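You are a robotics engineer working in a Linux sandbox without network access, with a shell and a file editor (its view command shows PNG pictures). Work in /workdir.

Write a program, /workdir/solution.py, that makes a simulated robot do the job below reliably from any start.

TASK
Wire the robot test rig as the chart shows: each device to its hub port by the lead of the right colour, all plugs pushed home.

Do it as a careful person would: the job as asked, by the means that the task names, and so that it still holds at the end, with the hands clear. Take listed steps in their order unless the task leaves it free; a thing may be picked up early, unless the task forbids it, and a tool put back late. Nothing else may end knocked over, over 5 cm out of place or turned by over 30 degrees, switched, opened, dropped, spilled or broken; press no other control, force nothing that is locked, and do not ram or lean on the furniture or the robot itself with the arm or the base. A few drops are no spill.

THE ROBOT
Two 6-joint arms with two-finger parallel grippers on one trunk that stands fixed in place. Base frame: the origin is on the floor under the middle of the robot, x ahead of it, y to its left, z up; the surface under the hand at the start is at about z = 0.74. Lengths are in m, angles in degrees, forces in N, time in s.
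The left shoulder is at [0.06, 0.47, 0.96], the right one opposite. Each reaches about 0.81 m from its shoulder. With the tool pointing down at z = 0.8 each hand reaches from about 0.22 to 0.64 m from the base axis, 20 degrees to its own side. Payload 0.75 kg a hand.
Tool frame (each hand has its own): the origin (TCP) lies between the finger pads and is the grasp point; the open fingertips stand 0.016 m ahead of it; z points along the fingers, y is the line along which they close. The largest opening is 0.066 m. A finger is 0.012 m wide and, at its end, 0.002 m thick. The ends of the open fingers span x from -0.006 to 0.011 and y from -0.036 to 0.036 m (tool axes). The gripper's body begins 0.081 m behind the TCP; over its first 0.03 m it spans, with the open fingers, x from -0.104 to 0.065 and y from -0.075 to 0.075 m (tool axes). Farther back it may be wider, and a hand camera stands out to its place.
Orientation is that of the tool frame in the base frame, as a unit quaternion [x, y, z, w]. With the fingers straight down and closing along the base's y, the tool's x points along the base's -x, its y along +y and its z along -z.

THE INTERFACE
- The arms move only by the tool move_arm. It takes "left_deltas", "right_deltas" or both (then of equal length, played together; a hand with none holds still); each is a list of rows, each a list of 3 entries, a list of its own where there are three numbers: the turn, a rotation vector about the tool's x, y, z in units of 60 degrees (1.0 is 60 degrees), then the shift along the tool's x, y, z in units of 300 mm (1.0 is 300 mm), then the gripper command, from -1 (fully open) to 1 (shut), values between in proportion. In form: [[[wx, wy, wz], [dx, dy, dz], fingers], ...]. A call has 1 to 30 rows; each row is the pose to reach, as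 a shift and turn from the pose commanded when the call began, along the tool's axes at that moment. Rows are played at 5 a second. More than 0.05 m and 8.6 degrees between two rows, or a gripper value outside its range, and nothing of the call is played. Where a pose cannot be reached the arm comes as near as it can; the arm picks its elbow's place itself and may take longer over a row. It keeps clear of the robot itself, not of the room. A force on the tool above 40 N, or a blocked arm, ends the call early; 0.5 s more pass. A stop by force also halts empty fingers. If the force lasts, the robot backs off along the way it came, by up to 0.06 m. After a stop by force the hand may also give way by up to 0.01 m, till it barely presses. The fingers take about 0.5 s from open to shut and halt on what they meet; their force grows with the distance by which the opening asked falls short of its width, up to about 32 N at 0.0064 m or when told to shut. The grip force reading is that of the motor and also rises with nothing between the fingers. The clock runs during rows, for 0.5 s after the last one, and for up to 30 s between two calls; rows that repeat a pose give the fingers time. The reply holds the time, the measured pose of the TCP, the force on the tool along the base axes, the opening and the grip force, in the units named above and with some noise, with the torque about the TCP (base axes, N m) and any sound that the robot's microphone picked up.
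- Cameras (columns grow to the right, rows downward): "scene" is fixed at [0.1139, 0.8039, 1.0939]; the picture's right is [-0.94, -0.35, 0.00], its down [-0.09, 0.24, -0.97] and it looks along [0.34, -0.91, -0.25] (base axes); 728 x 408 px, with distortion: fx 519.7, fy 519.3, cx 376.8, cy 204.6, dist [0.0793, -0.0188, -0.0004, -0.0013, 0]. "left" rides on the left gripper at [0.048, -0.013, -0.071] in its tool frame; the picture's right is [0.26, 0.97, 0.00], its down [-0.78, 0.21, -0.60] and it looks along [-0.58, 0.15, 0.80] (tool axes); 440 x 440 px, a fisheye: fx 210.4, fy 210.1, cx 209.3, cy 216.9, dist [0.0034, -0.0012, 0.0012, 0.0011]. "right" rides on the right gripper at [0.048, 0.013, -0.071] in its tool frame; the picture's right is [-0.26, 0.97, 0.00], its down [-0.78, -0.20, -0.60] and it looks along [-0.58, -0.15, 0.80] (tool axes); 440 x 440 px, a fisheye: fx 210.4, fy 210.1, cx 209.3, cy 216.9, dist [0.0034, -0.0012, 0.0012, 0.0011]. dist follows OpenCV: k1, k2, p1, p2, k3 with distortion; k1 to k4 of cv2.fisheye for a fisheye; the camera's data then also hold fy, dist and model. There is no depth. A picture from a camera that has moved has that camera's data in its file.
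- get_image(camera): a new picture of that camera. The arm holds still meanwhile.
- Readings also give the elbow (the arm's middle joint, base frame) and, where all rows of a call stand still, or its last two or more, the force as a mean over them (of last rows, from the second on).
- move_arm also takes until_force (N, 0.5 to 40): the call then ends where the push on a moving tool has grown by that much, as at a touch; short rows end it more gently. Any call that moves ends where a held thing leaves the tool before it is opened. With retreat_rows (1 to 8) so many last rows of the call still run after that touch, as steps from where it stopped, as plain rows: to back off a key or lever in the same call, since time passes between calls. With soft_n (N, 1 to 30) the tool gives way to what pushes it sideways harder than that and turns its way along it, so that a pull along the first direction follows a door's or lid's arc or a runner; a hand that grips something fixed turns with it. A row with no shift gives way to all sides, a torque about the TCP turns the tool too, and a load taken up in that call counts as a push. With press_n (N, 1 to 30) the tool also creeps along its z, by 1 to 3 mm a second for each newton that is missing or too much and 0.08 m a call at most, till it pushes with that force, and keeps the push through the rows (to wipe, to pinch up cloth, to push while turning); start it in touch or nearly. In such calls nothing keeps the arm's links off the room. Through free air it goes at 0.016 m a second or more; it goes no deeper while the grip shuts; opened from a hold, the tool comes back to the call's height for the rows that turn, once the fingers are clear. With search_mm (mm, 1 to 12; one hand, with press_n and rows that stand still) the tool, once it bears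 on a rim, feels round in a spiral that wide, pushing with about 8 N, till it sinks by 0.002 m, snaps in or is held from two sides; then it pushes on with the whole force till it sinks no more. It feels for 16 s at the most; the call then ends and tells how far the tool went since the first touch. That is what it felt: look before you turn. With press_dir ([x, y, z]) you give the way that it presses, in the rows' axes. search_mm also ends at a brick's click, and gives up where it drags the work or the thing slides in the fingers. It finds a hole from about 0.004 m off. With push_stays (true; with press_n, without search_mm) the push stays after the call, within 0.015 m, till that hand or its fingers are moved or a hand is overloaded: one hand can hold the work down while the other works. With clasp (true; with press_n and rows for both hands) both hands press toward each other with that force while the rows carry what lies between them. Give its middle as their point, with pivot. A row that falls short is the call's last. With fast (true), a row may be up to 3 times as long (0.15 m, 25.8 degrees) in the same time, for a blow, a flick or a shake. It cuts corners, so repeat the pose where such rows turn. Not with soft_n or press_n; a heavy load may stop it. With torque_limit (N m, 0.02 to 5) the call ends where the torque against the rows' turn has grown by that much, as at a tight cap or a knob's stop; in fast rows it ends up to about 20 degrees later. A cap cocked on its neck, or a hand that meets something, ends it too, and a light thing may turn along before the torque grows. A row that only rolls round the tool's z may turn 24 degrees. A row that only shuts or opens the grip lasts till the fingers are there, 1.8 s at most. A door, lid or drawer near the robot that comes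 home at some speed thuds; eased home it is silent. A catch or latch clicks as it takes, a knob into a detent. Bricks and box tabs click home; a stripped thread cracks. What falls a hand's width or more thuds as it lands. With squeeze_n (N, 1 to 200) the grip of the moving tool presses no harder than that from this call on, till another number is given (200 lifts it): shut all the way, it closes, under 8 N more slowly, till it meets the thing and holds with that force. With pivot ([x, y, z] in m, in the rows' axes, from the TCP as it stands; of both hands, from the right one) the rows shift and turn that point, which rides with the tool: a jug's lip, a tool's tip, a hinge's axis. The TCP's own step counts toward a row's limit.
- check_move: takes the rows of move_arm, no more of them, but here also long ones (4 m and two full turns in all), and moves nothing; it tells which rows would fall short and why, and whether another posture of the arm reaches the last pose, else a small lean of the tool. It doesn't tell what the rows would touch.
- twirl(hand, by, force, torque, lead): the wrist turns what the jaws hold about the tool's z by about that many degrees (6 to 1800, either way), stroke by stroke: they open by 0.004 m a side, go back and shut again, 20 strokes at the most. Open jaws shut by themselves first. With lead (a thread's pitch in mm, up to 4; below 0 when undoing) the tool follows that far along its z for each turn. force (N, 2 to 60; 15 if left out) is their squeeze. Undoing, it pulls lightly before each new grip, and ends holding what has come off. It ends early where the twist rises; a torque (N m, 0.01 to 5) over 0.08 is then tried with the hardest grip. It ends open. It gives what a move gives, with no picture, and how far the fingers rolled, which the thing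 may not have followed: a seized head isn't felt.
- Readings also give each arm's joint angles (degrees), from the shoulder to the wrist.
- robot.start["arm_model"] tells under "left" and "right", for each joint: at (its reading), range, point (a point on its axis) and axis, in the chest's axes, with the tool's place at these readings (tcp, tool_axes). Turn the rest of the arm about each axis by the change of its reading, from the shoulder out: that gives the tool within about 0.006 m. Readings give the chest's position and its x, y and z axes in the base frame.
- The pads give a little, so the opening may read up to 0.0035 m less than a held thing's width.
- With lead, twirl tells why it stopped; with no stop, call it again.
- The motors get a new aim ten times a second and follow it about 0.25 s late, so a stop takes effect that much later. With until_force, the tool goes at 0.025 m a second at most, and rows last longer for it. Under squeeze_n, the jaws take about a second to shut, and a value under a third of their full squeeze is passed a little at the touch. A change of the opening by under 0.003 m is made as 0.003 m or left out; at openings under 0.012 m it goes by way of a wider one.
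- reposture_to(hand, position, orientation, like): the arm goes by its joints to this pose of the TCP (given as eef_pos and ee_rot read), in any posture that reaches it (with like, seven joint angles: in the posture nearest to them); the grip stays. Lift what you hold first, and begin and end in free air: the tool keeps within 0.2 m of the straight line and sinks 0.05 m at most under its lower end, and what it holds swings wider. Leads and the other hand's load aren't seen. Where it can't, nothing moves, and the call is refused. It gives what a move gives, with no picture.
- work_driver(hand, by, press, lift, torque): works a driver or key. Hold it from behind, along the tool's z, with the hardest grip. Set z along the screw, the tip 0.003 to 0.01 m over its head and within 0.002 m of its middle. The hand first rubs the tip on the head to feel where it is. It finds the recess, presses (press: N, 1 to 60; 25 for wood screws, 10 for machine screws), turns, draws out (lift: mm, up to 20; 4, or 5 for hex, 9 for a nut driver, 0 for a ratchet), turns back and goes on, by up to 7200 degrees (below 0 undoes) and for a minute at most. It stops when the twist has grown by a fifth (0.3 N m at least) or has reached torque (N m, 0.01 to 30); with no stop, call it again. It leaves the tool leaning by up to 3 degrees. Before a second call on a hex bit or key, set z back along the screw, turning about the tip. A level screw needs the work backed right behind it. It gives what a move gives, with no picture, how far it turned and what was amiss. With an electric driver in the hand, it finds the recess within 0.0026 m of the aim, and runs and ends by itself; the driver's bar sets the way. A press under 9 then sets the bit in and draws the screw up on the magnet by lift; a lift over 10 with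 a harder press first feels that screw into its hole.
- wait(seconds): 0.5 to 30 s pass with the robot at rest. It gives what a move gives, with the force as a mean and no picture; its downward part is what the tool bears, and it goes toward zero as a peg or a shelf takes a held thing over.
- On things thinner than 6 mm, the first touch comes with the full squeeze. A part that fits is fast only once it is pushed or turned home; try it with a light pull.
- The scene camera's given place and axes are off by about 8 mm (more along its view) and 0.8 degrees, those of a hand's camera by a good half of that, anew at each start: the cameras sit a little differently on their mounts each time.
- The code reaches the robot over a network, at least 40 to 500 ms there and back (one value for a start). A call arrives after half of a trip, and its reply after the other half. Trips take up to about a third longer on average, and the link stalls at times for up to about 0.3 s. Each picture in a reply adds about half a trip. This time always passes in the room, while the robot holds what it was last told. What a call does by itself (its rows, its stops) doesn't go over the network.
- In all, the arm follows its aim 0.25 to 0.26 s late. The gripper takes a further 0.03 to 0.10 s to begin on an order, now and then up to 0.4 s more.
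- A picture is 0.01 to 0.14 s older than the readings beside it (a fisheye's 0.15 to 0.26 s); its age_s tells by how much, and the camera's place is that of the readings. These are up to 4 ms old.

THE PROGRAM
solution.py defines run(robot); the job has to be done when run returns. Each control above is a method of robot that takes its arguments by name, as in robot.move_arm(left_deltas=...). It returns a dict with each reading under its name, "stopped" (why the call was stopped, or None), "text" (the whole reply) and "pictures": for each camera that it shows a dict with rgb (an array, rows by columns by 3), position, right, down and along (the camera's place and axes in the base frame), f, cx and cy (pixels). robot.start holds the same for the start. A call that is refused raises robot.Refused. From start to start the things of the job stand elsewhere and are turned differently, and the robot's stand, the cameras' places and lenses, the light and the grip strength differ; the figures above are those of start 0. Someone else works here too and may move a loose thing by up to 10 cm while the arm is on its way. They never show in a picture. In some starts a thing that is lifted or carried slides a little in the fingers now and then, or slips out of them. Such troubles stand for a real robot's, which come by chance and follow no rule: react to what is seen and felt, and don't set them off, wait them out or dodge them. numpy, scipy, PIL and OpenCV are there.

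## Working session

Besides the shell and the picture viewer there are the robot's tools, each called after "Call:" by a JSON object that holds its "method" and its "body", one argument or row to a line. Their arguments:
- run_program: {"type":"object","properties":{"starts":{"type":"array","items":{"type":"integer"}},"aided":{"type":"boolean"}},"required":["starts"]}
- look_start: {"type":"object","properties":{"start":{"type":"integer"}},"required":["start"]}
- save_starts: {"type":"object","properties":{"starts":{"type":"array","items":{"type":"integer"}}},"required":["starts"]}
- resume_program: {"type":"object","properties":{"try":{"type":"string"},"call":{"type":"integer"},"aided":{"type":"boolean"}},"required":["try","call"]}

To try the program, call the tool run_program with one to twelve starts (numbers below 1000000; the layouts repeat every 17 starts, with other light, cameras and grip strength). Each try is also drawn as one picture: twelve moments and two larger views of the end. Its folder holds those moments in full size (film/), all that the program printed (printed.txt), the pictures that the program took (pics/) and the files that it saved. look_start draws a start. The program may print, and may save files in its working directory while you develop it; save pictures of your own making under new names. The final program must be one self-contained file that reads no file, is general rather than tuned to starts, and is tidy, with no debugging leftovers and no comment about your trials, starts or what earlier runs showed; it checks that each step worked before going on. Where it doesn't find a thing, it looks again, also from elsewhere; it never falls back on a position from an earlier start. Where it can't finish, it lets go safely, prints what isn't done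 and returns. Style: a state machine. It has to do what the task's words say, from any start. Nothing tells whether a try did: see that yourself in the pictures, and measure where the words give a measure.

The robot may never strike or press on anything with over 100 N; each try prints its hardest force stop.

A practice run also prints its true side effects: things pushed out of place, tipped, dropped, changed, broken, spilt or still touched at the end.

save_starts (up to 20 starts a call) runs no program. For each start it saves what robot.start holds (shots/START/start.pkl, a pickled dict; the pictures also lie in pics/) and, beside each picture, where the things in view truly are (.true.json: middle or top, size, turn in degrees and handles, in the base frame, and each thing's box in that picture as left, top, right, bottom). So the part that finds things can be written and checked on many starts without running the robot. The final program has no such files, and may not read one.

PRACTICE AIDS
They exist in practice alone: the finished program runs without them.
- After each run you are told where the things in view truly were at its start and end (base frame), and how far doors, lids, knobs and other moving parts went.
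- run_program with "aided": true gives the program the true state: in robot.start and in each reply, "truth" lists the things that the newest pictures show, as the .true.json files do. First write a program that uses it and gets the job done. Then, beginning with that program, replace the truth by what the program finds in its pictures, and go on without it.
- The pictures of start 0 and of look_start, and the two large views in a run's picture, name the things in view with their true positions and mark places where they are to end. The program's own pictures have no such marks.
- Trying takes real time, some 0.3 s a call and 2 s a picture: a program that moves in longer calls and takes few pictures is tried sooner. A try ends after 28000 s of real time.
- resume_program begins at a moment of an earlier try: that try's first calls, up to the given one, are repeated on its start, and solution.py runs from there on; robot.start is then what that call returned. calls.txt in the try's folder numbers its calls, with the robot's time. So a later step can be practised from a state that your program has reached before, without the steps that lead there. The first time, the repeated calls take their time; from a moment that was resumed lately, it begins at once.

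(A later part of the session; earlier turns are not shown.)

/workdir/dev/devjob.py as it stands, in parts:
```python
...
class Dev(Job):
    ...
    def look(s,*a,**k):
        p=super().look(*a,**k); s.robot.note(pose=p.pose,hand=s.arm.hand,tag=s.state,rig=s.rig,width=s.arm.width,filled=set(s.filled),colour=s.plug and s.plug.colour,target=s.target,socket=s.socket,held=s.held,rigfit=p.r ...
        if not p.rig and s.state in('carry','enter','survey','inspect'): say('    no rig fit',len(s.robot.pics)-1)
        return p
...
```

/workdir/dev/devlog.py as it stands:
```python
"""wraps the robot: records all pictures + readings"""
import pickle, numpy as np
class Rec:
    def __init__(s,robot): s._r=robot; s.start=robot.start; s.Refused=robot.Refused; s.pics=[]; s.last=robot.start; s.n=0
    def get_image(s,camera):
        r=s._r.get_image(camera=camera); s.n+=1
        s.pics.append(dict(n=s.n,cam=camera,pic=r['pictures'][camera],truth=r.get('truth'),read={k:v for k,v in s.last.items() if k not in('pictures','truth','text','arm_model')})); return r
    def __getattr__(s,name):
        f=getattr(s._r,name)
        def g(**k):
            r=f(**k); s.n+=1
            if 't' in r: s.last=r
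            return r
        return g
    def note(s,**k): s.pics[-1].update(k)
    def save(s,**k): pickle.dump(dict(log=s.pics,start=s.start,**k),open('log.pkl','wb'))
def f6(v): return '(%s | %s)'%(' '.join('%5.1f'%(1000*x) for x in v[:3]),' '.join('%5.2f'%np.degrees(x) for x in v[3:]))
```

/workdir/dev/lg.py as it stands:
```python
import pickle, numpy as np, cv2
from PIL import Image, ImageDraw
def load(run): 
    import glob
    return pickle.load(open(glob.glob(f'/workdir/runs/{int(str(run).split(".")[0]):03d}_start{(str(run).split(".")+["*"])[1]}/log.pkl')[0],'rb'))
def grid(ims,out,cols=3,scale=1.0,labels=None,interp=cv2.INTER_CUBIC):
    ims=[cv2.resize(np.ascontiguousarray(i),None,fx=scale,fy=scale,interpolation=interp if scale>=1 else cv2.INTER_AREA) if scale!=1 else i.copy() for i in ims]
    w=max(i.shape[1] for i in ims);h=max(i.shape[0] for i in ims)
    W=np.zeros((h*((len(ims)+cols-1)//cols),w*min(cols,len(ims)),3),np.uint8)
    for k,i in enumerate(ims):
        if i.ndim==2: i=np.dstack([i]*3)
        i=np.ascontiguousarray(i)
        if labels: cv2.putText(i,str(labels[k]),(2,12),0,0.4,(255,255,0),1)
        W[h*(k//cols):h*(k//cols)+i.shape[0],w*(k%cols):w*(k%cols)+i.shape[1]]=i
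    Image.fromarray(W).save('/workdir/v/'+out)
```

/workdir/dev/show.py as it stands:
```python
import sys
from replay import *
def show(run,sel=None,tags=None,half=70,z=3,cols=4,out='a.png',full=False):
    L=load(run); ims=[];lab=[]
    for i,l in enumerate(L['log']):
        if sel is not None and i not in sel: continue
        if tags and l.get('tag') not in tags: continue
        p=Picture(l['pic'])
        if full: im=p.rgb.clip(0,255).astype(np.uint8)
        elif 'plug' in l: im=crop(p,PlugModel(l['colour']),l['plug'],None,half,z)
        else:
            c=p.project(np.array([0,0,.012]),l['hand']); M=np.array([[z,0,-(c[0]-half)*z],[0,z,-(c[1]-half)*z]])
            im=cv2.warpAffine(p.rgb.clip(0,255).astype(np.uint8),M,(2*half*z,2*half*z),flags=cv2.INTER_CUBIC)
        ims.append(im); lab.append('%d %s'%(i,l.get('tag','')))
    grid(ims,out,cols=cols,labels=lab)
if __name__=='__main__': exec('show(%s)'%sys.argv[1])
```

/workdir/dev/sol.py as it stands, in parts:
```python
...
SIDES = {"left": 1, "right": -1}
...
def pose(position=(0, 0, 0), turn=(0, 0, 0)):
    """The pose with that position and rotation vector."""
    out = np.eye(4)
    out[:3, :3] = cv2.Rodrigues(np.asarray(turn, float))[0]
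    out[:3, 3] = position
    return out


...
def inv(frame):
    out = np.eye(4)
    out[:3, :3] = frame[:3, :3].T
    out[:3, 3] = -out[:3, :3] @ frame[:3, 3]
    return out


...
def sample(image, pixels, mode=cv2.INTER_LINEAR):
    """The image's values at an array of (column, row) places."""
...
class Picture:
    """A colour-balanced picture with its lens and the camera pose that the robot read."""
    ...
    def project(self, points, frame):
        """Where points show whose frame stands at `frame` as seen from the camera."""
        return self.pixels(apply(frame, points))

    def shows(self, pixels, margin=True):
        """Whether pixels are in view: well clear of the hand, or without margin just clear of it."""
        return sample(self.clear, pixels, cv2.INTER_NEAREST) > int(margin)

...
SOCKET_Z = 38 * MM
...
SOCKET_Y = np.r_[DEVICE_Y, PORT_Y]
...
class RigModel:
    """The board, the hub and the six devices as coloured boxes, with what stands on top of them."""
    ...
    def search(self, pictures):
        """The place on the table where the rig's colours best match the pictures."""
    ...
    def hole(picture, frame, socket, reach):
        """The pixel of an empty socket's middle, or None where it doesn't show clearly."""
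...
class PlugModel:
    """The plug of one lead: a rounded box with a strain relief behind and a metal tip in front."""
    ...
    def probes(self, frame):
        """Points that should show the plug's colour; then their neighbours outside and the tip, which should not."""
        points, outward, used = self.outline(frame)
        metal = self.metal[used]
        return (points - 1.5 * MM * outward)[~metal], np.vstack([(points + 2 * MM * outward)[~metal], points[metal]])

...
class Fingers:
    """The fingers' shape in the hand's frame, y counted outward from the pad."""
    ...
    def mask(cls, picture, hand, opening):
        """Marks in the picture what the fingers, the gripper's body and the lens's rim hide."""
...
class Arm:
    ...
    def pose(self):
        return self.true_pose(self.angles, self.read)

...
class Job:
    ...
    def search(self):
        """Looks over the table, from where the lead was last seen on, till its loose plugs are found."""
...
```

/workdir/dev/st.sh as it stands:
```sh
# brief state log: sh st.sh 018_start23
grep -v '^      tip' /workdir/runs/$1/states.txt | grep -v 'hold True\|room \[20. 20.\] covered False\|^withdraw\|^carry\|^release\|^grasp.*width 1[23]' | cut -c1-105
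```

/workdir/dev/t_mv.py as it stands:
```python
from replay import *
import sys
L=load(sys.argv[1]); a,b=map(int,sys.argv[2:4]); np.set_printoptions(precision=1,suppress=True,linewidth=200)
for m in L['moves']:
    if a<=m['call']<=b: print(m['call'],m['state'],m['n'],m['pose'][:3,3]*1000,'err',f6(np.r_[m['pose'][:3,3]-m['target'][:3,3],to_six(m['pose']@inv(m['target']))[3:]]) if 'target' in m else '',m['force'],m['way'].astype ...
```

```bash
cd /workdir/dev; cat > t_light.py <<'E'
import pickle,glob,sys,numpy as np,cv2
from sol import *
rows=[]
model=RigModel()
for d in sorted(glob.glob('/workdir/shots/*'),key=lambda d:int(d.split('/')[-1])):
    n=int(d.split('/')[-1])
    if n<int(sys.argv[1]): continue
    S=pickle.load(open(d+'/start.pkl','rb'))
    rig=model.search([Picture(x) for x in S['pictures'].values()])
    for side in SIDES:
        raw=S['pictures'][side]['rgb'].astype(np.float32); p=Picture(S['pictures'][side])
        # table points
        g=np.stack(np.meshgrid(np.arange(.27,.46,.01),np.arange(-.45,.45,.01),[.74]),-1).reshape(-1,3)
        px=p.project(g,inv(p.pose)); ok=(np.linalg.norm(px-p.centre,axis=1)<200)&(px[:,1]>5)&(px[:,1]<200)&(px[:,0]>5)&(px[:,0]<435)
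        c=sample(raw,px[ok]); c=c[c[:,1]>60]; med=np.median(c,0)
        b=sample(p.rgb,px[ok]); b=np.median(b[b[:,1]>60],0)
        grey=raw[...,1]; noise=np.median(np.abs(grey-cv2.medianBlur(grey,3))[100:300,100:300])
        nz=np.median(np.abs(sample(grey-cv2.blur(grey,(5,5)),px[ok],cv2.INTER_NEAREST)))
        g1=np.abs(cv2.Sobel(cv2.GaussianBlur(grey,(0,0),.5),-1,1,0))[150:400,60:380]; g2=np.abs(cv2.Sobel(cv2.GaussianBlur(grey,(0,0),2.5),-1,1,0))[150:400,60:380]
        rows.append((n,side,med[1],np.log(med[0]/med[1]),np.log(med[2]/med[1]),(c[:,1]>250).mean(),nz/med[1]*100,np.percentile(g1,99.5)/np.percentile(g2,99.5),np.log(b[0]/b[1])-np.log(150/178),np.log(b[2]/b[1])-np.log(148/178),b[1],rig[0,3],rig[1,3]))
names=['G','r/g','b/g','clip','noise','sharp','res r','res b','bal G']
for k,name in enumerate(names,2):
    r=sorted(rows,key=lambda r:r[k]); f=lambda r:'%d%s %.2f'%(r[0],r[1][0],r[k])
    print(name,'| low:',', '.join(map(f,r[:4])),'| med %.2f'%r[len(r)//2][k],'| high:',', '.join(map(f,r[::-1][:4])))
by={}
for r in rows: by.setdefault(r[0]%17,[]).append(r[-2:])
print({k:np.round(np.ptp(v,0)*1000).tolist() for k,v in by.items()})
E
python t_light.py 100
```

```text
G | low: 162r 155.29, 149r 159.38, 145r 159.61, 110r 159.86 | med 199.42 | high: 154r 254.82, 170r 253.05, 120l 250.71, 115r 246.03
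r/g | low: 144r -0.19, 111r -0.19, 132r -0.18, 107r -0.18 | med -0.12 | high: 154r -0.00, 124l -0.03, 135l -0.04, 139l -0.05
b/g | low: 143l -0.25, 135l -0.25, 171l -0.24, 176r -0.24 | med -0.16 | high: 154r -0.00, 109l -0.07, 116r -0.07, 116l -0.07
clip | low: 101r 0.00, 102l 0.00, 107l 0.00, 107r 0.00 | med 0.01 | high: 154r 0.89, 170r 0.63, 120l 0.52, 115r 0.44
noise | low: 154r 0.17, 164l 0.30, 140l 0.31, 103l 0.32 | med 0.67 | high: 129r 1.26, 106r 1.25, 123r 1.23, 151l 1.22
sharp | low: 110l 1.92, 127r 1.95, 173r 1.96, 101l 1.96 | med 2.41 | high: 172r 2.92, 158l 2.88, 119l 2.85, 140r 2.81
res r | low: 132r -0.01, 156r -0.01, 107r -0.01, 117r -0.01 | med 0.01 | high: 116l 0.05, 178l 0.04, 124l 0.04, 173l 0.04
res b | low: 122l -0.02, 125l -0.02, 160l -0.02, 144l -0.02 | med 0.00 | high: 116l 0.02, 173r 0.01, 109r 0.01, 128r 0.01
bal G | low: 132l 153.77, 117l 156.62, 178l 157.95, 144l 158.16 | med 173.14 | high: 154r 212.04, 170r 198.40, 120l 194.31, 115r 189.29
{15: [24.0, 16.0], 16: [16.0, 24.0], 0: [8.0, 32.0], 1: [8.0, 8.0], 2: [24.0, 8.0], 3: [24.0, 16.0], 4: [32.0, 8.0], 5: [16.0, 24.0], 6: [24.0, 24.0], 7: [24.0, 32.0], 8: [32.0, 32.0], 9: [16.0, 8.0], 10: [0.0, 32.0], 11: [8.0, 8.0], 12: [8.0, 0.0], 13: [24.0, 24.0], 14: [8.0, 8.0]}
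```

```bash
cd /workdir/dev; python - <<'E'
import pickle; from lg import *
ims=[];lab=[]
for n,s in ((154,'right'),(170,'right'),(120,'left'),(115,'right'),(124,'left'),(162,'right'),(110,'left'),(116,'left')):
    ims.append(pickle.load(open(f'/workdir/shots/{n}/start.pkl','rb'))['pictures'][s]['rgb'][:300]); lab.append(f'{n} {s}')
grid(ims,'a.png',cols=4,labels=lab)
E
```

```text
(no output)
```

View /workdir/v/a.png

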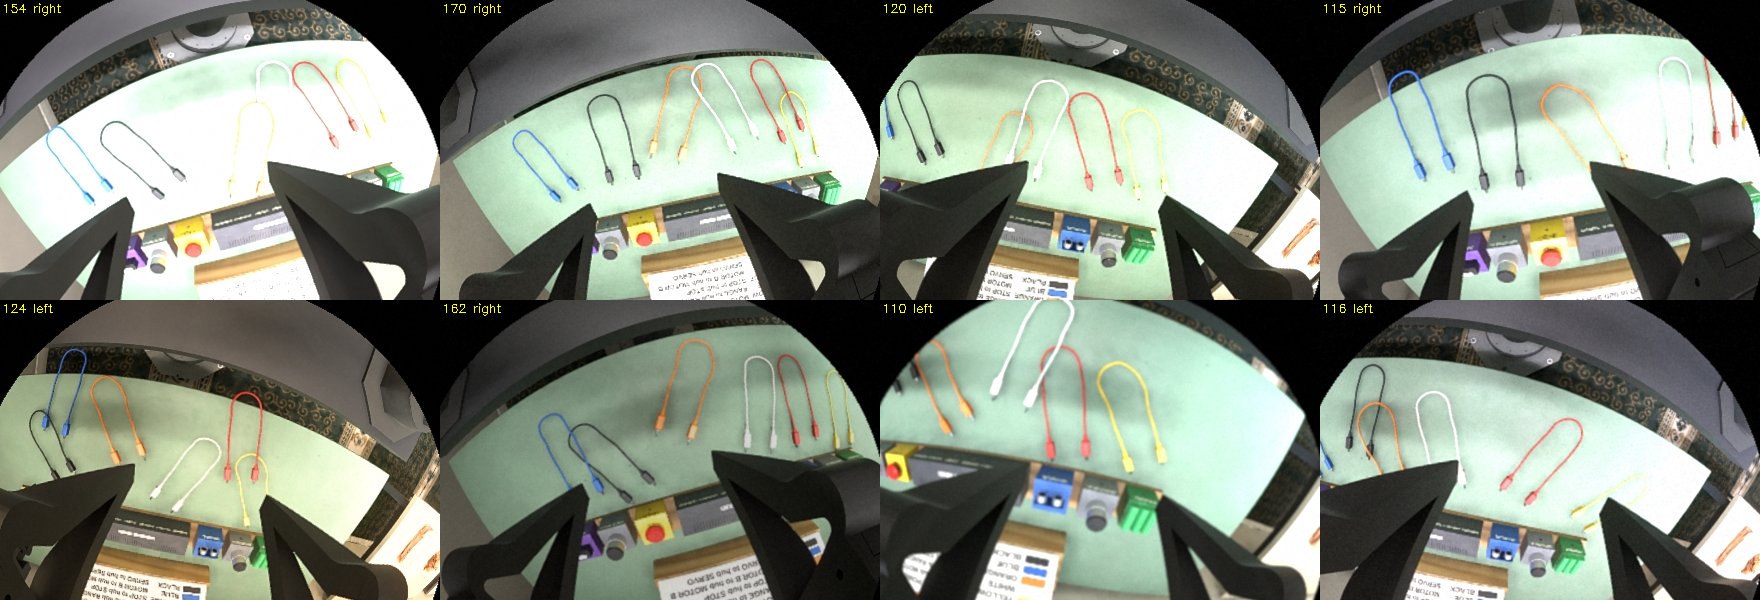

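Call:
{"method": "run_program", "body": {
  "starts": [154,170,120,115,124,110],
  "aided": true
}}

```text
start 154: the program ran to its end; ended at 1892 s after 924 calls; force stops 0; side effects: none; picture: runs/031_start154/film.png
truly, at the start (base frame, m): red lead middle [0.342, 0.104, 0.743]; red plug middle [0.418, 0.183, 0.747], turned -59.0 degrees; red plug middle [0.447, 0.128, 0.747], turned -62.0 degrees; yellow lead middle [0.338, 0.206, 0.743]; yellow plug middle [0.41, 0.288, 0.747], turned -58.0 degrees; yellow plug middle [0.443, 0.236, 0.747], turned -58.0 degrees; white lead middle [0.336, 0.009, 0.744]; white plug middle [0.448, 0.021, 0.747], turned -96.0 degrees; white plug middle [0.434, -0.039, 0.747], turned -100.0 degrees; orange lead middle [0.404, -0.047, 0.743]; orange plug middle [0.514, -0.056, 0.747], turned -111.0 degrees; orange plug middle [0.492, -0.114, 0.747], turned -111.0 degrees; blue lead middle [0.303, -0.411, 0.743]; blue plug middle [0.4, -0.361, 0.747], turned -79.0 degrees; blue plug middle [0.411, -0.422, 0.747], turned -79.0 degrees; black lead middle [0.35, -0.278, 0.743]
truly, at the end (base frame, m): red lead middle [0.44, 0.169, 0.761]; red plug middle [0.525, 0.285, 0.778], turned -90.0 degrees; red plug middle [0.524, 0.051, 0.778], turned -93.0 degrees; yellow lead middle [0.433, 0.109, 0.762]; yellow plug middle [0.524, 0.206, 0.779], turned -91.0 degrees; yellow plug middle [0.524, 0.011, 0.778], turned -92.0 degrees; white lead middle [0.428, 0.048, 0.76]; white plug middle [0.527, 0.125, 0.778], turned -90.0 degrees; white plug middle [0.527, -0.03, 0.778], turned -91.0 degrees; orange lead middle [0.428, -0.147, 0.759]; orange plug middle [0.527, -0.07, 0.778], turned -90.0 degrees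; orange plug middle [0.527, -0.225, 0.778], turned -90.0 degrees; blue lead middle [0.433, -0.207, 0.762]; blue plug middle [0.525, -0.11, 0.778], turned -89.0 degrees; blue plug middle [0.525, -0.305, 0.778], turned -90.0 degrees; black lead middle [0.441, -0.266, 0.763]
Not done: the orange lead is not plugged in at both ends.
filled 11 real 1132 s t 1891.4 {'search': 15, 'grasp': 23, 'set_down': 13, 'tug': 4, 'enter': 12, 'push': 12, 'inspect': 1} pops 0

start 170: the program ran to its end; ended at 960 s after 603 calls; force stops 0; side effects: none; picture: runs/031_start170/film.png
truly, at the start (base frame, m): red lead middle [0.261, 0.168, 0.744]; red plug middle [0.342, 0.242, 0.747], turned -62.0 degrees; red plug middle [0.367, 0.186, 0.747], turned -65.0 degrees; yellow lead middle [0.331, 0.235, 0.743]; yellow plug middle [0.414, 0.305, 0.747], turned -66.0 degrees; yellow plug middle [0.439, 0.249, 0.747], turned -67.0 degrees; white lead middle [0.261, 0.042, 0.744]; white plug middle [0.345, 0.111, 0.747], turned -66.0 degrees; white plug middle [0.372, 0.056, 0.747], turned -70.0 degrees; orange lead middle [0.261, -0.036, 0.743]; orange plug middle [0.371, -0.054, 0.747], turned -116.0 degrees; orange plug middle [0.344, -0.11, 0.747], turned -116.0 degrees; blue lead middle [0.284, -0.368, 0.743]; blue plug middle [0.374, -0.307, 0.747], turned -73.0 degrees; blue plug middle [0.393, -0.366, 0.747], turned -73.0 degrees; black lead middle [0.28, -0.184, 0.743]
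truly, at the end (base frame, m): red lead middle [0.391, 0.217, 0.762]; red plug middle [0.475, 0.335, 0.778], turned -90.0 degrees; red plug middle [0.475, 0.1, 0.778], turned -90.0 degrees; yellow lead middle [0.383, 0.157, 0.762]; yellow plug middle [0.475, 0.255, 0.778], turned -90.0 degrees; yellow plug middle [0.475, 0.06, 0.778], turned -90.0 degrees; white lead middle [0.378, 0.098, 0.759]; white plug middle [0.477, 0.175, 0.778], turned -90.0 degrees; white plug middle [0.477, 0.02, 0.778], turned -90.0 degrees; orange lead middle [0.378, -0.097, 0.759]; orange plug middle [0.477, -0.02, 0.778], turned -90.0 degrees; orange plug middle [0.477, -0.175, 0.778], turned -90.0 degrees; blue lead middle [0.382, -0.157, 0.762]; blue plug middle [0.475, -0.06, 0.778], turned -89.0 degrees; blue plug middle [0.475, -0.255, 0.778], turned -90.0 degrees; black lead middle [0.391, -0.216, 0.763]
filled 12 real 651 s t 960.4 {'grasp': 22, 'set_down': 10, 'enter': 13, 'push': 12, 'tug': 2, 'inspect': 1} pops 0

start 120: the program ran to its end; ended at 966 s after 556 calls; force stops 0; side effects: none; picture: runs/031_start120/film.png
truly, at the start (base frame, m): red lead middle [0.342, 0.104, 0.743]; red plug middle [0.418, 0.183, 0.747], turned -59.0 degrees; red plug middle [0.447, 0.128, 0.747], turned -62.0 degrees; yellow lead middle [0.338, 0.206, 0.743]; yellow plug middle [0.41, 0.288, 0.747], turned -58.0 degrees; yellow plug middle [0.443, 0.235, 0.747], turned -58.0 degrees; white lead middle [0.336, 0.009, 0.744]; white plug middle [0.448, 0.021, 0.747], turned -96.0 degrees; white plug middle [0.434, -0.039, 0.747], turned -100.0 degrees; orange lead middle [0.404, -0.047, 0.743]; orange plug middle [0.514, -0.056, 0.747], turned -111.0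 degrees; orange plug middle [0.492, -0.114, 0.747], turned -111.0 degrees; blue lead middle [0.303, -0.412, 0.743]; blue plug middle [0.399, -0.361, 0.747], turned -79.0 degrees; blue plug middle [0.411, -0.422, 0.747], turned -79.0 degrees; black lead middle [0.35, -0.278, 0.743]
truly, at the end (base frame, m): red lead middle [0.441, 0.169, 0.761]; red plug middle [0.525, 0.285, 0.778], turned -90.0 degrees; red plug middle [0.524, 0.051, 0.778], turned -93.0 degrees; yellow lead middle [0.433, 0.107, 0.761]; yellow plug middle [0.525, 0.205, 0.778], turned -90.0 degrees; yellow plug middle [0.525, 0.01, 0.778], turned -92.0 degrees; white lead middle [0.428, 0.048, 0.759]; white plug middle [0.527, 0.125, 0.778], turned -90.0 degrees; white plug middle [0.527, -0.03, 0.778], turned -91.0 degrees; orange lead middle [0.428, -0.147, 0.759]; orange plug middle [0.527, -0.07, 0.778], turned -90.0 degrees; orange plug middle [0.527, -0.225, 0.778], turned -90.0 degrees; blue lead middle [0.432, -0.207, 0.762]; blue plug middle [0.524, -0.111, 0.778], turned -89.0 degrees; blue plug middle [0.525, -0.305, 0.778], turned -90.0 degrees; black lead middle [0.441, -0.267, 0.762]
filled 12 real 640 s t 966.2 {'grasp': 23, 'set_down': 11, 'tug': 3, 'enter': 12, 'push': 12, 'inspect': 1} pops 0

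start 115: the program ran to its end; ended at 866 s after 517 calls; force stops 0; side effects: none; picture: runs/031_start115/film.png
truly, at the start (base frame, m): red lead middle [0.306, 0.3, 0.743]; red plug middle [0.4, 0.354, 0.747], turned -77.0 degrees; red plug middle [0.415, 0.294, 0.747], turned -77.0 degrees; yellow lead middle [0.275, 0.427, 0.743]; yellow plug middle [0.38, 0.453, 0.747], turned -93.0 degrees; yellow plug middle [0.377, 0.391, 0.747], turned -93.0 degrees; white lead middle [0.339, 0.192, 0.743]; white plug middle [0.442, 0.233, 0.747], turned -85.0 degrees; white plug middle [0.447, 0.172, 0.747], turned -85.0 degrees; orange lead middle [0.372, 0.008, 0.743]; orange plug middle [0.451, 0.086, 0.747], turned -62.0 degrees; orange plug middle [0.48, 0.031, 0.747], turned -62.0 degrees; blue lead middle [0.279, -0.243, 0.743]; blue plug middle [0.383, -0.211, 0.747], turned -90.0 degrees; blue plug middle [0.384, -0.273, 0.747], turned -90.0 degrees; black lead middle [0.336, -0.12, 0.743]
truly, at the end (base frame, m): red lead middle [0.441, 0.317, 0.763]; red plug middle [0.525, 0.435, 0.778], turned -90.0 degrees; red plug middle [0.525, 0.2, 0.778], turned -90.0 degrees; yellow lead middle [0.433, 0.257, 0.762]; yellow plug middle [0.525, 0.355, 0.778], turned -90.0 degrees; yellow plug middle [0.525, 0.16, 0.778], turned -90.0 degrees; white lead middle [0.428, 0.198, 0.759]; white plug middle [0.527, 0.275, 0.778], turned -90.0 degrees; white plug middle [0.527, 0.12, 0.778], turned -90.0 degrees; orange lead middle [0.428, 0.002, 0.759]; orange plug middle [0.527, 0.08, 0.778], turned -90.0 degrees; orange plug middle [0.527, -0.075, 0.778], turned -90.0 degrees; blue lead middle [0.432, -0.059, 0.763]; blue plug middle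 [0.524, 0.039, 0.778], turned -86.0 degrees; blue plug middle [0.525, -0.155, 0.778], turned -89.0 degrees; black lead middle [0.441, -0.116, 0.762]
filled 12 real 561 s t 865.9 {'grasp': 20, 'set_down': 8, 'enter': 12, 'push': 12, 'search': 1, 'inspect': 1} pops 0

start 124: the program ran to its end; ended at 887 s after 538 calls; force stops 0; side effects: none; picture: runs/031_start124/film.png
truly, at the start (base frame, m): red lead middle [0.281, 0.225, 0.743]; red plug middle [0.374, 0.281, 0.747], turned -75.0 degrees; red plug middle [0.39, 0.221, 0.747], turned -75.0 degrees; yellow lead middle [0.396, 0.286, 0.743]; yellow plug middle [0.471, 0.365, 0.747], turned -60.0 degrees; yellow plug middle [0.502, 0.311, 0.747], turned -60.0 degrees; white lead middle [0.393, 0.147, 0.743]; white plug middle [0.502, 0.131, 0.747], turned -115.0 degrees; white plug middle [0.476, 0.075, 0.747], turned -115.0 degrees; orange lead middle [0.302, -0.05, 0.743]; orange plug middle [0.38, 0.029, 0.747], turned -61.0 degrees; orange plug middle [0.41, -0.026, 0.747], turned -61.0 degrees; blue lead middle [0.251, -0.165, 0.742]; blue plug middle [0.359, -0.158, 0.747], turned -103.0 degrees; blue plug middle [0.345, -0.219, 0.747], turned -103.0 degrees; black lead middle [0.381, -0.225, 0.746]
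truly, at the end (base frame, m): red lead middle [0.441, 0.267, 0.763]; red plug middle [0.525, 0.385, 0.778], turned -90.0 degrees; red plug middle [0.525, 0.15, 0.778], turned -90.0 degrees; yellow lead middle [0.433, 0.207, 0.762]; yellow plug middle [0.525, 0.305, 0.778], turned -90.0 degrees; yellow plug middle [0.525, 0.11, 0.778], turned -90.0 degrees; white lead middle [0.428, 0.148, 0.759]; white plug middle [0.527, 0.225, 0.778], turned -90.0 degrees; white plug middle [0.527, 0.07, 0.778], turned -90.0 degrees; orange lead middle [0.428, -0.048, 0.759]; orange plug middle [0.527, 0.03, 0.778], turned -90.0 degrees; orange plug middle [0.527, -0.125, 0.778], turned -90.0 degrees; blue lead middle [0.444, -0.121, 0.777]; blue plug middle [0.525, -0.205, 0.778], turned -77.0 degrees; blue plug middle [0.525, -0.01, 0.778], turned -89.0 degrees; black lead middle [0.44, -0.166, 0.763]
filled 12 real 623 s t 886.7 {'grasp': 20, 'set_down': 8, 'tug': 3, 'enter': 12, 'push': 12, 'search': 1, 'inspect': 1} pops 0

start 110: the program ran to its end; ended at 889 s after 526 calls; force stops 0; side effects: none; picture: runs/031_start110/film.png
truly, at the start (base frame, m): red lead middle [0.351, 0.205, 0.743]; red plug middle [0.442, 0.265, 0.747], turned -74.0 degrees; red plug middle [0.459, 0.205, 0.747], turned -73.0 degrees; yellow lead middle [0.348, 0.31, 0.743]; yellow plug middle [0.415, 0.395, 0.747], turned -55.0 degrees; yellow plug middle [0.451, 0.345, 0.747], turned -55.0 degrees; white lead middle [0.265, 0.152, 0.744]; white plug middle [0.375, 0.157, 0.747], turned -105.0 degrees; white plug middle [0.361, 0.095, 0.747], turned -105.0 degrees; orange lead middle [0.336, -0.045, 0.743]; orange plug middle [0.406, 0.038, 0.747], turned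 -53.0 degrees; orange plug middle [0.443, -0.011, 0.747], turned -53.0 degrees; blue lead middle [0.297, -0.274, 0.743]; blue plug middle [0.403, -0.252, 0.747], turned -95.0 degrees; blue plug middle [0.397, -0.314, 0.747], turned -95.0 degrees; black lead middle [0.25, -0.17, 0.743]
truly, at the end (base frame, m): red lead middle [0.391, 0.267, 0.763]; red plug middle [0.475, 0.385, 0.778], turned -90.0 degrees; red plug middle [0.475, 0.15, 0.778], turned -90.0 degrees; yellow lead middle [0.383, 0.208, 0.762]; yellow plug middle [0.475, 0.305, 0.778], turned -90.0 degrees; yellow plug middle [0.475, 0.11, 0.778], turned -91.0 degrees; white lead middle [0.378, 0.148, 0.759]; white plug middle [0.477, 0.225, 0.778], turned -90.0 degrees; white plug middle [0.477, 0.07, 0.778], turned -90.0 degrees; orange lead middle [0.378, -0.044, 0.759]; orange plug middle [0.477, 0.03, 0.778], turned -90.0 degrees; orange plug middle [0.477, -0.125, 0.778], turned -90.0 degrees; blue lead middle [0.383, -0.107, 0.761]; blue plug middle [0.474, -0.011, 0.778], turned -88.0 degrees; blue plug middle [0.475, -0.205, 0.778], turned -90.0 degrees; black lead middle [0.391, -0.168, 0.762]
filled 12 real 607 s t 889.2 {'grasp': 21, 'set_down': 9, 'tug': 2, 'enter': 12, 'push': 12, 'inspect': 1} pops 0
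```

```bash
cd /workdir/dev; sh st.sh 031_start154 | grep -v '^push\|snap\|^enter\|^set_down' | cut -c1-100 | grep -v '^choose.*] $' | head -100; head -1 ../runs/031_start154/states.txt
```

```text
survey [c0-44 p0-19] [543.1 -42.1 740.4]{'red': ['[454.7 139.3] 29', '[426.1 194.5] 29'], 'yellow': 
search [c44-49 p20-21] white
choose [c49-49 p22-21] yellow -> None lane 445 at [420.2 300.4] 30
approach [c49-53 p22-23] left pitch 15 roll 0 cost 1 at [411.4 295. ] 32 sock None
choose [c68-68 p26-25] yellow -> None lane 390 at [449.  246.8] -8
approach [c68-70 p26-26] left pitch 15 roll 0 cost 1 at [448.9 247.6] -9 sock None
choose [c85-85 p29-28] red -> None lane 285 at [421.4 189.5] 33
approach [c85-87 p29-29] left pitch 15 roll 0 cost 1 at [420.3 189.9] 32 sock None
choose [c102-102 p32-31] red -> None lane 230 at [451.7 137. ] 14
approach [c102-104 p32-32] left pitch 15 roll 0 cost 1 at [452.1 137.7] 13 sock None
choose [c119-119 p35-34] white -> None lane 35 at [435.8 -32. ] -9
approach [c119-122 p35-35] right pitch 15 roll 0 cost 9 at [435.8 -32. ] -9 sock None
tug [c122-130 p36-35] width 5.5
search [c136-142 p37-39] white
choose [c142-142 p40-39] yellow -> None lane 445 at [518.7 -48.6] -21
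approach [c142-144 p40-40] right pitch 20 roll 0 cost 12 at [518.7 -48.6] -21 sock None
choose [c144-144 p41-40] yellow -> None lane 445 at [439.  351.2] 29
approach [c144-147 p41-41] left pitch 15 roll 0 cost 1 at [439.1 351.6] 30 sock None
choose [c162-162 p44-43] blue -> None lane 445 at [ 419.4 -414.9] 11
approach [c162-165 p44-44] right pitch 10 roll 0 cost 6 at [ 422.  -414.6] 12 sock None
choose [c180-180 p47-46] blue -> None lane 390 at [ 409.1 -353.2] 12
approach [c180-182 p47-47] right pitch 15 roll 0 cost 1 at [ 408.6 -354.3] 14 sock None
choose [c197-197 p50-49] black -> None lane 285 at [ 465.4 -254.9] 24
approach [c197-199 p50-50] right pitch 15 roll 0 cost 1 at [ 465.3 -255.4] 24 sock None
choose [c214-214 p53-52] black -> None lane 230 at [ 439.6 -198.7] 24
approach [c214-216 p53-53] right pitch 15 roll 0 cost 1 at [ 439.3 -198.7] 24 sock None
choose [c231-231 p56-55] orange -> 3 lane -inf at [ 495.3 -105.9] -19
approach [c231-233 p56-56] right pitch 15 roll 0 cost 1 at [ 496.5 -105.7] -21 sock 3
search [c257-273 p60-67] orange
search [c273-282 p68-71] white
search [c282-306 p72-82] orange
choose [c306-306 p83-82] orange -> 9 lane -inf at [515.3 -56.8] 33
approach [c306-309 p83-83] right pitch 25 roll 0 cost 14 at [515.3 -56.8] 33 sock 9
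tug [c309-317 p84-83] width 6.0
search [c323-329 p85-87] white
search [c329-331 p88-88] orange
choose [c331-331 p89-88] orange -> 9 lane -inf at [445.4 -58.6] 49
approach [c331-333 p89-89] right pitch 20 roll 5 cost 12 at [441.8 -62.2] 49 sock 9
choose [c358-358 p93-92] black -> 11 lane -inf at [ 450.5 -275.8] -7
approach [c358-360 p93-93] right pitch 15 roll 0 cost 1 at [ 451.6 -276.8] -5 sock 11
choose [c385-385 p97-96] black -> 5 lane -inf at [ 454.8 -331.5] -53
approach [c385-387 p97-97] right pitch 15 roll 0 cost 1 at [ 455.5 -333.7] -54 sock 5
choose [c411-411 p101-100] blue -> 10 lane -inf at [ 413.4 -439.8] -16
approach [c411-413 p101-101] right pitch 15 roll 0 cost 1 at [ 414.6 -440.5] -17 sock 10
choose [c438-438 p105-104] blue -> 4 lane -inf at [ 397.5 -273.5] -61
approach [c438-440 p105-105] right pitch 15 roll 0 cost 1 at [ 397.8 -275. ] -62 sock 4
      room [11. 20.] covered False
grasp [c440-440 p106-105] width 35.9
tug [c440-448 p106-105] width 4.7
choose [c454-454 p107-106] blue -> 4 lane -inf at [ 330.  -263.2] -86
approach [c454-456 p107-107] right pitch 15 roll 0 cost 1 at [ 329.9 -263.6] -86 sock 4
choose [c480-480 p111-110] white -> 2 lane -inf at [417.3  34.6] -23
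approach [c480-483 p111-111] left pitch 15 roll 0 cost 1 at [416.9  33.5] -22 sock 2
choose [c506-506 p115-114] white -> 8 lane -inf at [372.   11.8] -4
approach [c506-509 p115-115] right pitch 25 roll 15 cost 33 at [372.   11.8] -4 sock 8
search [c509-513 p116-117] white
choose [c513-513 p118-117] white -> 8 lane -inf at [ 440.5 -285.5] -63
approach [c513-515 p118-118] right pitch 25 roll 15 cost 33 at [ 440.5 -285.5] -63 sock 8
search [c515-531 p119-126] white
choose [c531-531 p127-126] white -> 8 lane -inf at [397.5  -5. ] 120
approach [c531-536 p127-128] left pitch 25 roll -30 cost 46 at [397.3  -5.1] -62 sock 8
choose [c569-569 p133-132] red -> 6 lane -inf at [457.5 195.3] 30
approach [c569-571 p133-133] left pitch 20 roll -10 cost 14 at [457.6 194.6] 31 sock 6
choose [c594-594 p137-136] red -> 0 lane -inf at [424.5 246.2] 60
approach [c594-596 p137-137] left pitch 15 roll 0 cost 1 at [424.9 246. ] 60 sock 0
choose [c621-621 p141-140] yellow -> 7 lane -inf at [467.9 410.1] 44
approach [c621-623 p141-141] left pitch 25 roll -15 cost 29 at [466.7 409.8] 46 sock 7
choose [c646-646 p145-144] yellow -> 1 lane -inf at [395.7 200.3] 68
approach [c646-648 p145-145] left pitch 15 roll 0 cost 1 at [397.3 200.6] 63 sock 1
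      room [20. 10.] covered False
grasp [c648-648 p146-145] width 35.9
tug [c648-656 p146-145] width 2.9
choose [c662-662 p147-146] yellow -> 1 lane -inf at [325.7 174.1] 78
approach [c662-664 p147-147] left pitch 15 roll 0 cost 1 at [325.1 173.6] 78 sock 1
inspect [c687-710 p151-161] [0, 1, 2, 4, 5, 6, 7, 8, 9, 10, 11] doubted []
search [c710-726 p162-169] orange
search [c726-755 p170-183] orange
search [c755-797 p184-203] orange
search [c797-839 p204-223] orange
search [c839-881 p224-243] orange
search [c881-923 p244-263] orange
finish [c923-924 p264-263] 
report [c924-924 p264-263] 
survey [c0-44 p0-19] [543.1 -42.1 740.4]{'red': ['[454.7 139.3] 29', '[426.1 194.5] 29'], 'yellow': ['[452.6 247. ] 31', '[420.2 300.4] 30', '[ 495.  -106.5] -22'], 'white': [], 'orange': ['[521.8 -43.3] -19'], 'blue': ['[ 419.4 -414.9] 11', '[ 406.9 -352.1] 11'], 'black': ['[ 438.3 -197.4] 24', '[ 463.7 -254.3] 25']}
```

```bash
cd /workdir/dev; grep -c 'no rig fit' ../runs/031_start154/states.txt; grep 'no rig' ../runs/031_start154/states.txt | tr -d '\n' | sed 's/    no rig fit//g'; echo; python - <<'E'
from lg import *
L=load('31.154')['log']; sel=[35,56,60,83,115,127,156,157]
grid([L[i]['pic']['rgb'][:320] for i in sel],'a.png',cols=4,labels=['%d %s %s'%(i,L[i]['tag'],L[i]['cam']) for i in sel])
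E
```

```text
0
```

View /workdir/v/a.png

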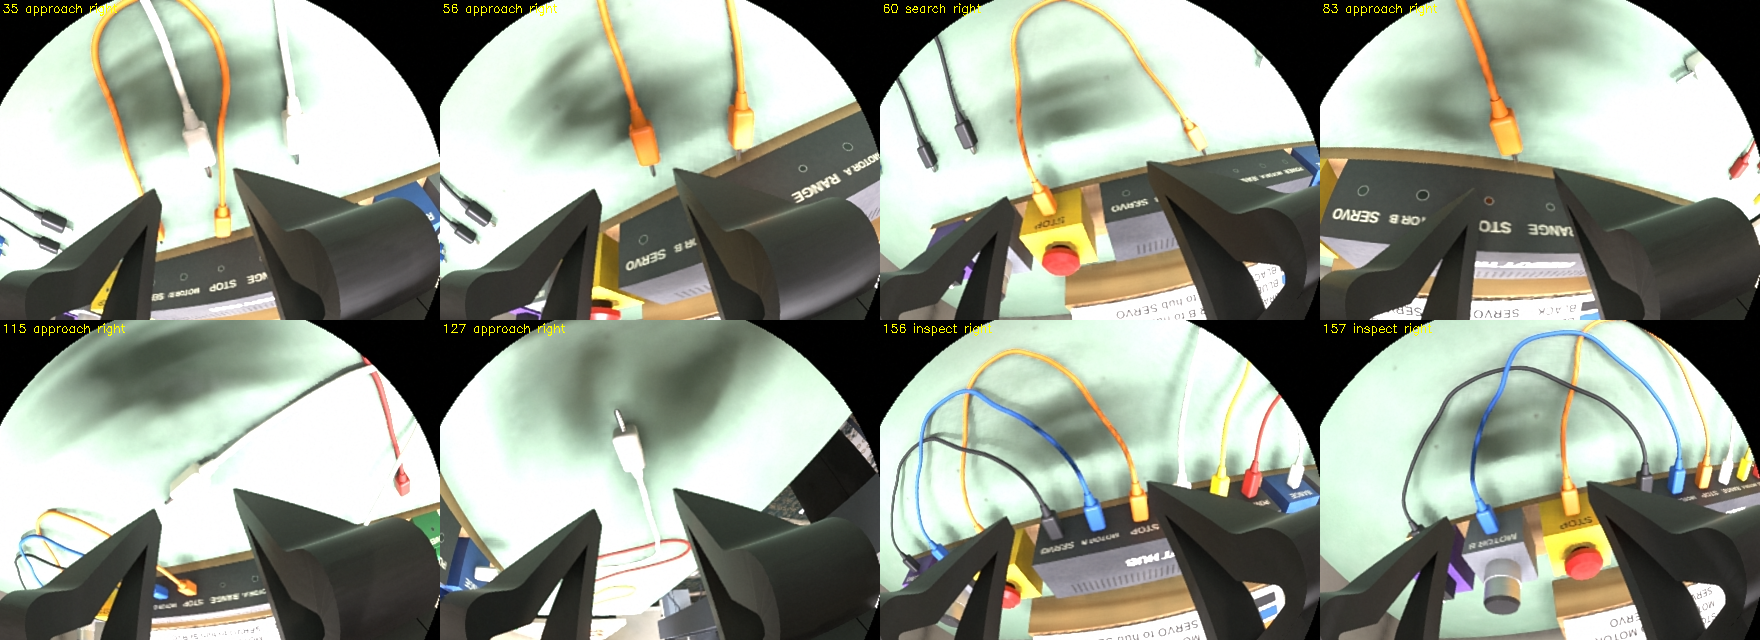

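```bash
cd /workdir/dev; cat > t_clip.py <<'E'
from replay import *
import glob,sys
D={'orange':[],'yellow':[],'red':[]}
for d in sorted(glob.glob('/workdir/runs/0*')):
    if int(d.split('/')[-1][:3])<21: continue
    try: L=pickle.load(open(d+'/log.pkl','rb'))
    except Exception: continue
    for l in L['log'][20::2]:
        if 'pose' not in l or not l['truth']: continue
        p=None
        for t in l['truth']:
            c=t['name'].split()[0]
            if c in D and t['name'].endswith('plug') and t['centre'][2]<.75:
                if p is None: p=Picture(l['pic']); Fingers.mask(p,l['hand'],l['width']); raw=l['pic']['rgb'].astype(np.float32)
                top=np.array(t['centre'])+[0,0,.005]
                if np.linalg.norm(top-l['pose'][:3,3])>.22: continue
                px=p.project(top[None],inv(l['pose']))
                if not p.shows(px)[0]: continue
                x,y=px[0].round().astype(int); w=raw[max(y-9,0):y+10,max(x-9,0):x+10].reshape(-1,3)
                w=w[(w[:,0]>w[:,2]+40)&(w[:,0]>=w[:,1]-3)]
                if len(w)<40: continue
                w=w[w[:,1]>=np.median(w[:,1])]
                tb=cv2.medianBlur(l['pic']['rgb'],41)[y,x]
                D[c].append(np.r_[np.median(w,0),tb[1]])
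pickle.dump(D,open('/tmp/clip.pkl','wb'))
for c,v in D.items():
    v=np.array(v); u=v[v[:,0]<245]; k=v[v[:,0]>250]
    print(c,len(u),len(k),'G/R unclipped',np.percentile(u[:,1]/u[:,0],[1,5,50,95,99]).round(2),'clipped G',np.percentile(k[:,1],[0,1,5,25,50,75,95,99]).round(),'B',np.percentile(k[:,2],[1,50,99]).round(),'G/table',np.percentile(k[:,1]/k[:,3],[1,5,50,95,99]).round(2))
E
python t_clip.py
```

```text
orange 40 85 G/R unclipped [0.49 0.51 0.7  0.98 0.98] clipped G [130. 139. 155. 185. 216. 240. 255. 255.] B [ 62. 142. 201.] G/table [0.97 1.   1.08 1.27 1.3 ]
yellow 107 111 G/R unclipped [0.77 0.8  0.87 1.   1.01] clipped G [207. 208. 226. 248. 254. 255. 255. 255.] B [ 73. 153. 207.] G/table [0.98 1.   1.17 1.44 1.52]
red 170 72 G/R unclipped [0.35 0.38 0.46 0.59 0.62] clipped G [ 95.  98. 105. 119. 137. 153. 175. 227.] B [ 85. 125. 200.] G/table [0.57 0.6  0.88 1.02 1.05]
```

```bash
cd /workdir/dev; cat > t_hole.py <<'E'
from replay import *
import glob,sys,collections
C=collections.Counter(); M=RigModel()
for d in sorted(glob.glob('/workdir/runs/0*')):
    if int(d.split('/')[-1][:3])<26: continue
    try: L=pickle.load(open(d+'/log.pkl','rb'))
    except Exception: continue
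    for i,l in enumerate(L['log']):
        if l.get('tag') not in('release','inspect') or not l['rigfit']: continue
        p=Picture(l['pic']); Fingers.mask(p,l['hand'],l['width'])
        fr=inv(l['pose'])@l['rig']
        for s in range(12):
            seat=fr@pose((-.013,SOCKET_Y[s],SOCKET_Z))
            if abs(inv(seat)[1,3])<.07 and p.shows(p.project(PlugModel('red').probes(seat)[0],seat)).all():
                C[l['tag'],s in l['filled'],M.hole(p,fr,s,4) is not None]+=1
print(C)
E
python t_hole.py
```

```text
Counter({('release', True, False): 254, ('inspect', True, False): 206, ('release', False, False): 58})
```

```bash
cd /workdir/dev; grep -n -B14 -A3 'rip' ../runs/021_start29/states.txt | grep -v 'tip \[' | cut -c1-170 | head -40; grep -h 'pop' ../runs/0*/states.txt | cut -c1-140 | head
```

```text
142-approach [c379-382 p85-85] left pitch 15 roll 0 cost 1 at [288.7  80.1] 64 sock None
143-      room [20. 20.] covered False
144-    hold True (  2.7   0.0   0.4 |  0.00 -0.18  0.00) -> (  0.6   0.1   0.4 |  0.08 -0.11 -0.34) 12.9 [(90,)]
145-grasp [c382-391 p86-86] width 12.9
146-set_down [c391-393 p87-86] at [305.2 146.8] 35
147-withdraw [c393-397 p87-87] 
148-choose [c397-397 p88-87] 
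149-search [c397-399 p88-88] orange
150-choose [c399-399 p89-88] white -> None lane 35 at [358.2  44.3] 56
151-approach [c399-401 p89-89] left pitch 15 roll 0 cost 1 at [356.6  43.4] 55 sock None
152-      room [20. 20.] covered False
153-    hold True ( -0.3   0.0   0.3 |  0.00  0.02  0.00) -> ( -0.7   0.2   0.5 |  0.07  0.22 -0.42) 12.9 [(90,)]
154-grasp [c401-410 p90-90] width 12.9
155-set_down [c410-412 p91-90] at [374.4  90.4] 35
156:    ! 414 None rip [ 0.4  0.1 -2. ]
157-withdraw [c412-416 p91-91] 
158-choose [c416-416 p92-91] 
159-search [c416-419 p92-92] orange
```

```bash
cd /workdir/dev; python t_mv.py 21.29 408 416; sed -n 95,141p ../runs/021_start29/states.txt | grep -v 'tip \[\|^withdraw\|^choose.*] $' | cut -c1-120; python show.py "'21.29',[76,78,80,82,86,89,90,91],full=True,cols=4"
```

```text
408 grasp 1 [354.1  41.9 758.9] err  [-1.2  3.3  6.7] [ 1  1  1  1 -1  1] lag (  0.3  -1.0  -3.5 | 12.9
409 grasp 4 [354.8  41.4 804.6] err (  0.7  -0.5  -4.3 |  0.60  0.13 -0.03) [ 0.2 -0.5 -3.8] [ 1 -1 -1  1  1 -1] lag (  0.3  -1.0  -3.5 | 12.9
411 set_down 6 [370.7  90.7 778.4] err (  0.0   1.0   5.7 | -0.55  0.49 -0.30) [ 1.1 -0.6  1. ] [-1  1  1 -1 -1  1] lag ( -0.8  -0.0  -7.6 | 12.9
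412 set_down 4 [372.5  89.  765.7] err (  1.8  -0.7   5.0 | -0.20 -0.48  0.15) [-2.2  5.3  7.1] [ 1  1 -1 -1 -1  1] lag (  1.1  -0.8  -2.2 | 12.9
413 withdraw 1 [371.5  89.3 762.2] err  [-0.9 -0.4 -0.7] [ 1  1 -1 -1 -1  1] lag (  3.3   0.9   2.3 | 21.8
414 withdraw 5 [368.8  90.6 820.6] err ( -2.7   1.3  -9.4 |  0.58  0.45  0.23) [ 0.4  0.1 -2. ] [ 1 -1 -1  1  1 -1] lag (  3.3   0.9   2.3 | 21.8
415 withdraw 8 [367.7  90.6 864.5] err ( -1.1   0.0  -0.5 | -0.13  0.82 -0.07) [ 1.1 -2.8 -2.6] [-1 -1  1  1 -1 -1] lag ( -0.4  -1.7  -6.5 | 66.1
choose [c272-272 p66-65] orange -> 9 lane -inf at [338.5  55.4] 66
approach [c272-274 p66-66] left pitch 20 roll 0 cost 14 at [337.9  55.6] 67 sock 9
      room [20. 20.] covered False
    hold False (  1.8   0.0   0.8 |  0.00 -0.33  0.00) -> (  1.8   0.0   0.8 |  0.00 -0.33  0.00) 12.9 [(100,)]
grasp [c274-283 p67-67] width 12.9
set_down [c283-285 p68-67] at [362.  -17.5] 35
choose [c289-289 p69-68] white -> None lane 90 at [369.  97.] 51
approach [c289-291 p69-69] left pitch 15 roll 0 cost 1 at [368.1  95.6] 53 sock None
      room [20. 20.] covered False
    hold True (  0.0   0.0  -2.3 |  0.00 -0.14  0.00) -> ( -1.5   0.1  -2.3 |  0.05 -0.16 -0.08) 12.9 [(90,)]
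grasp [c291-300 p70-70] width 12.9
set_down [c300-302 p71-70] at [301.3 145.4] 35
search [c306-308 p72-72] orange
choose [c308-308 p73-72] orange -> 9 lane -inf at [361.2  12.4] 35
approach [c308-310 p73-73] left pitch 20 roll 0 cost 14 at [357.4   9.4] 32 sock 9
      room [11. 20.] covered True
grasp [c310-310 p74-73] width 36.1
tug [c310-318 p74-73] width 2.8
set_down [c318-320 p74-73] at [367.5 -27.6] 18
choose [c324-324 p75-74] white -> None lane 90 at [294.7 111.8] 72
approach [c324-327 p75-75] left pitch 15 roll 0 cost 1 at [295.4 109.8] 73 sock None
      room [20. 20.] covered False
    hold True ( -1.3   0.0   0.7 |  0.00 -0.43  0.00) -> ( -3.0  -0.1   1.0 |  0.04 -0.33 -0.16) 12.9 [(90,)]
grasp [c327-336 p76-76] width 12.9
set_down [c336-338 p77-76] at [301.2 164.2] 35
choose [c342-342 p78-77] white -> None lane 35 at [393.2  56.2] 64
approach [c342-346 p78-79] left pitch 15 roll 0 cost 1 at [405.3  68.5] 42 sock None
      room [20. 20.] covered False
    hold True (  0.4   0.0   0.6 |  0.00  0.03  0.00) -> ( -1.0   0.0   1.1 |  0.12 -0.14 -0.22) 12.9 [(90,)]
grasp [c346-355 p80-80] width 12.9
set_down [c355-357 p81-80] at [343.2  91.2] 35
choose [c361-361 p82-81] orange -> 9 lane -inf at [330.1  32.6] 53
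approach [c361-363 p82-82] left pitch 20 roll 0 cost 14 at [329.4  32.8] 56 sock 9
      room [10. 20.] covered False
grasp [c363-363 p83-82] width 35.8
tug [c363-371 p83-82] width 3.1
set_down [c371-373 p83-82] at [337.3 -46.5] 29
search [c377-379 p84-84] orange
choose [c379-379 p85-84] white -> None lane 90 at [287.9  80.9] 63
```

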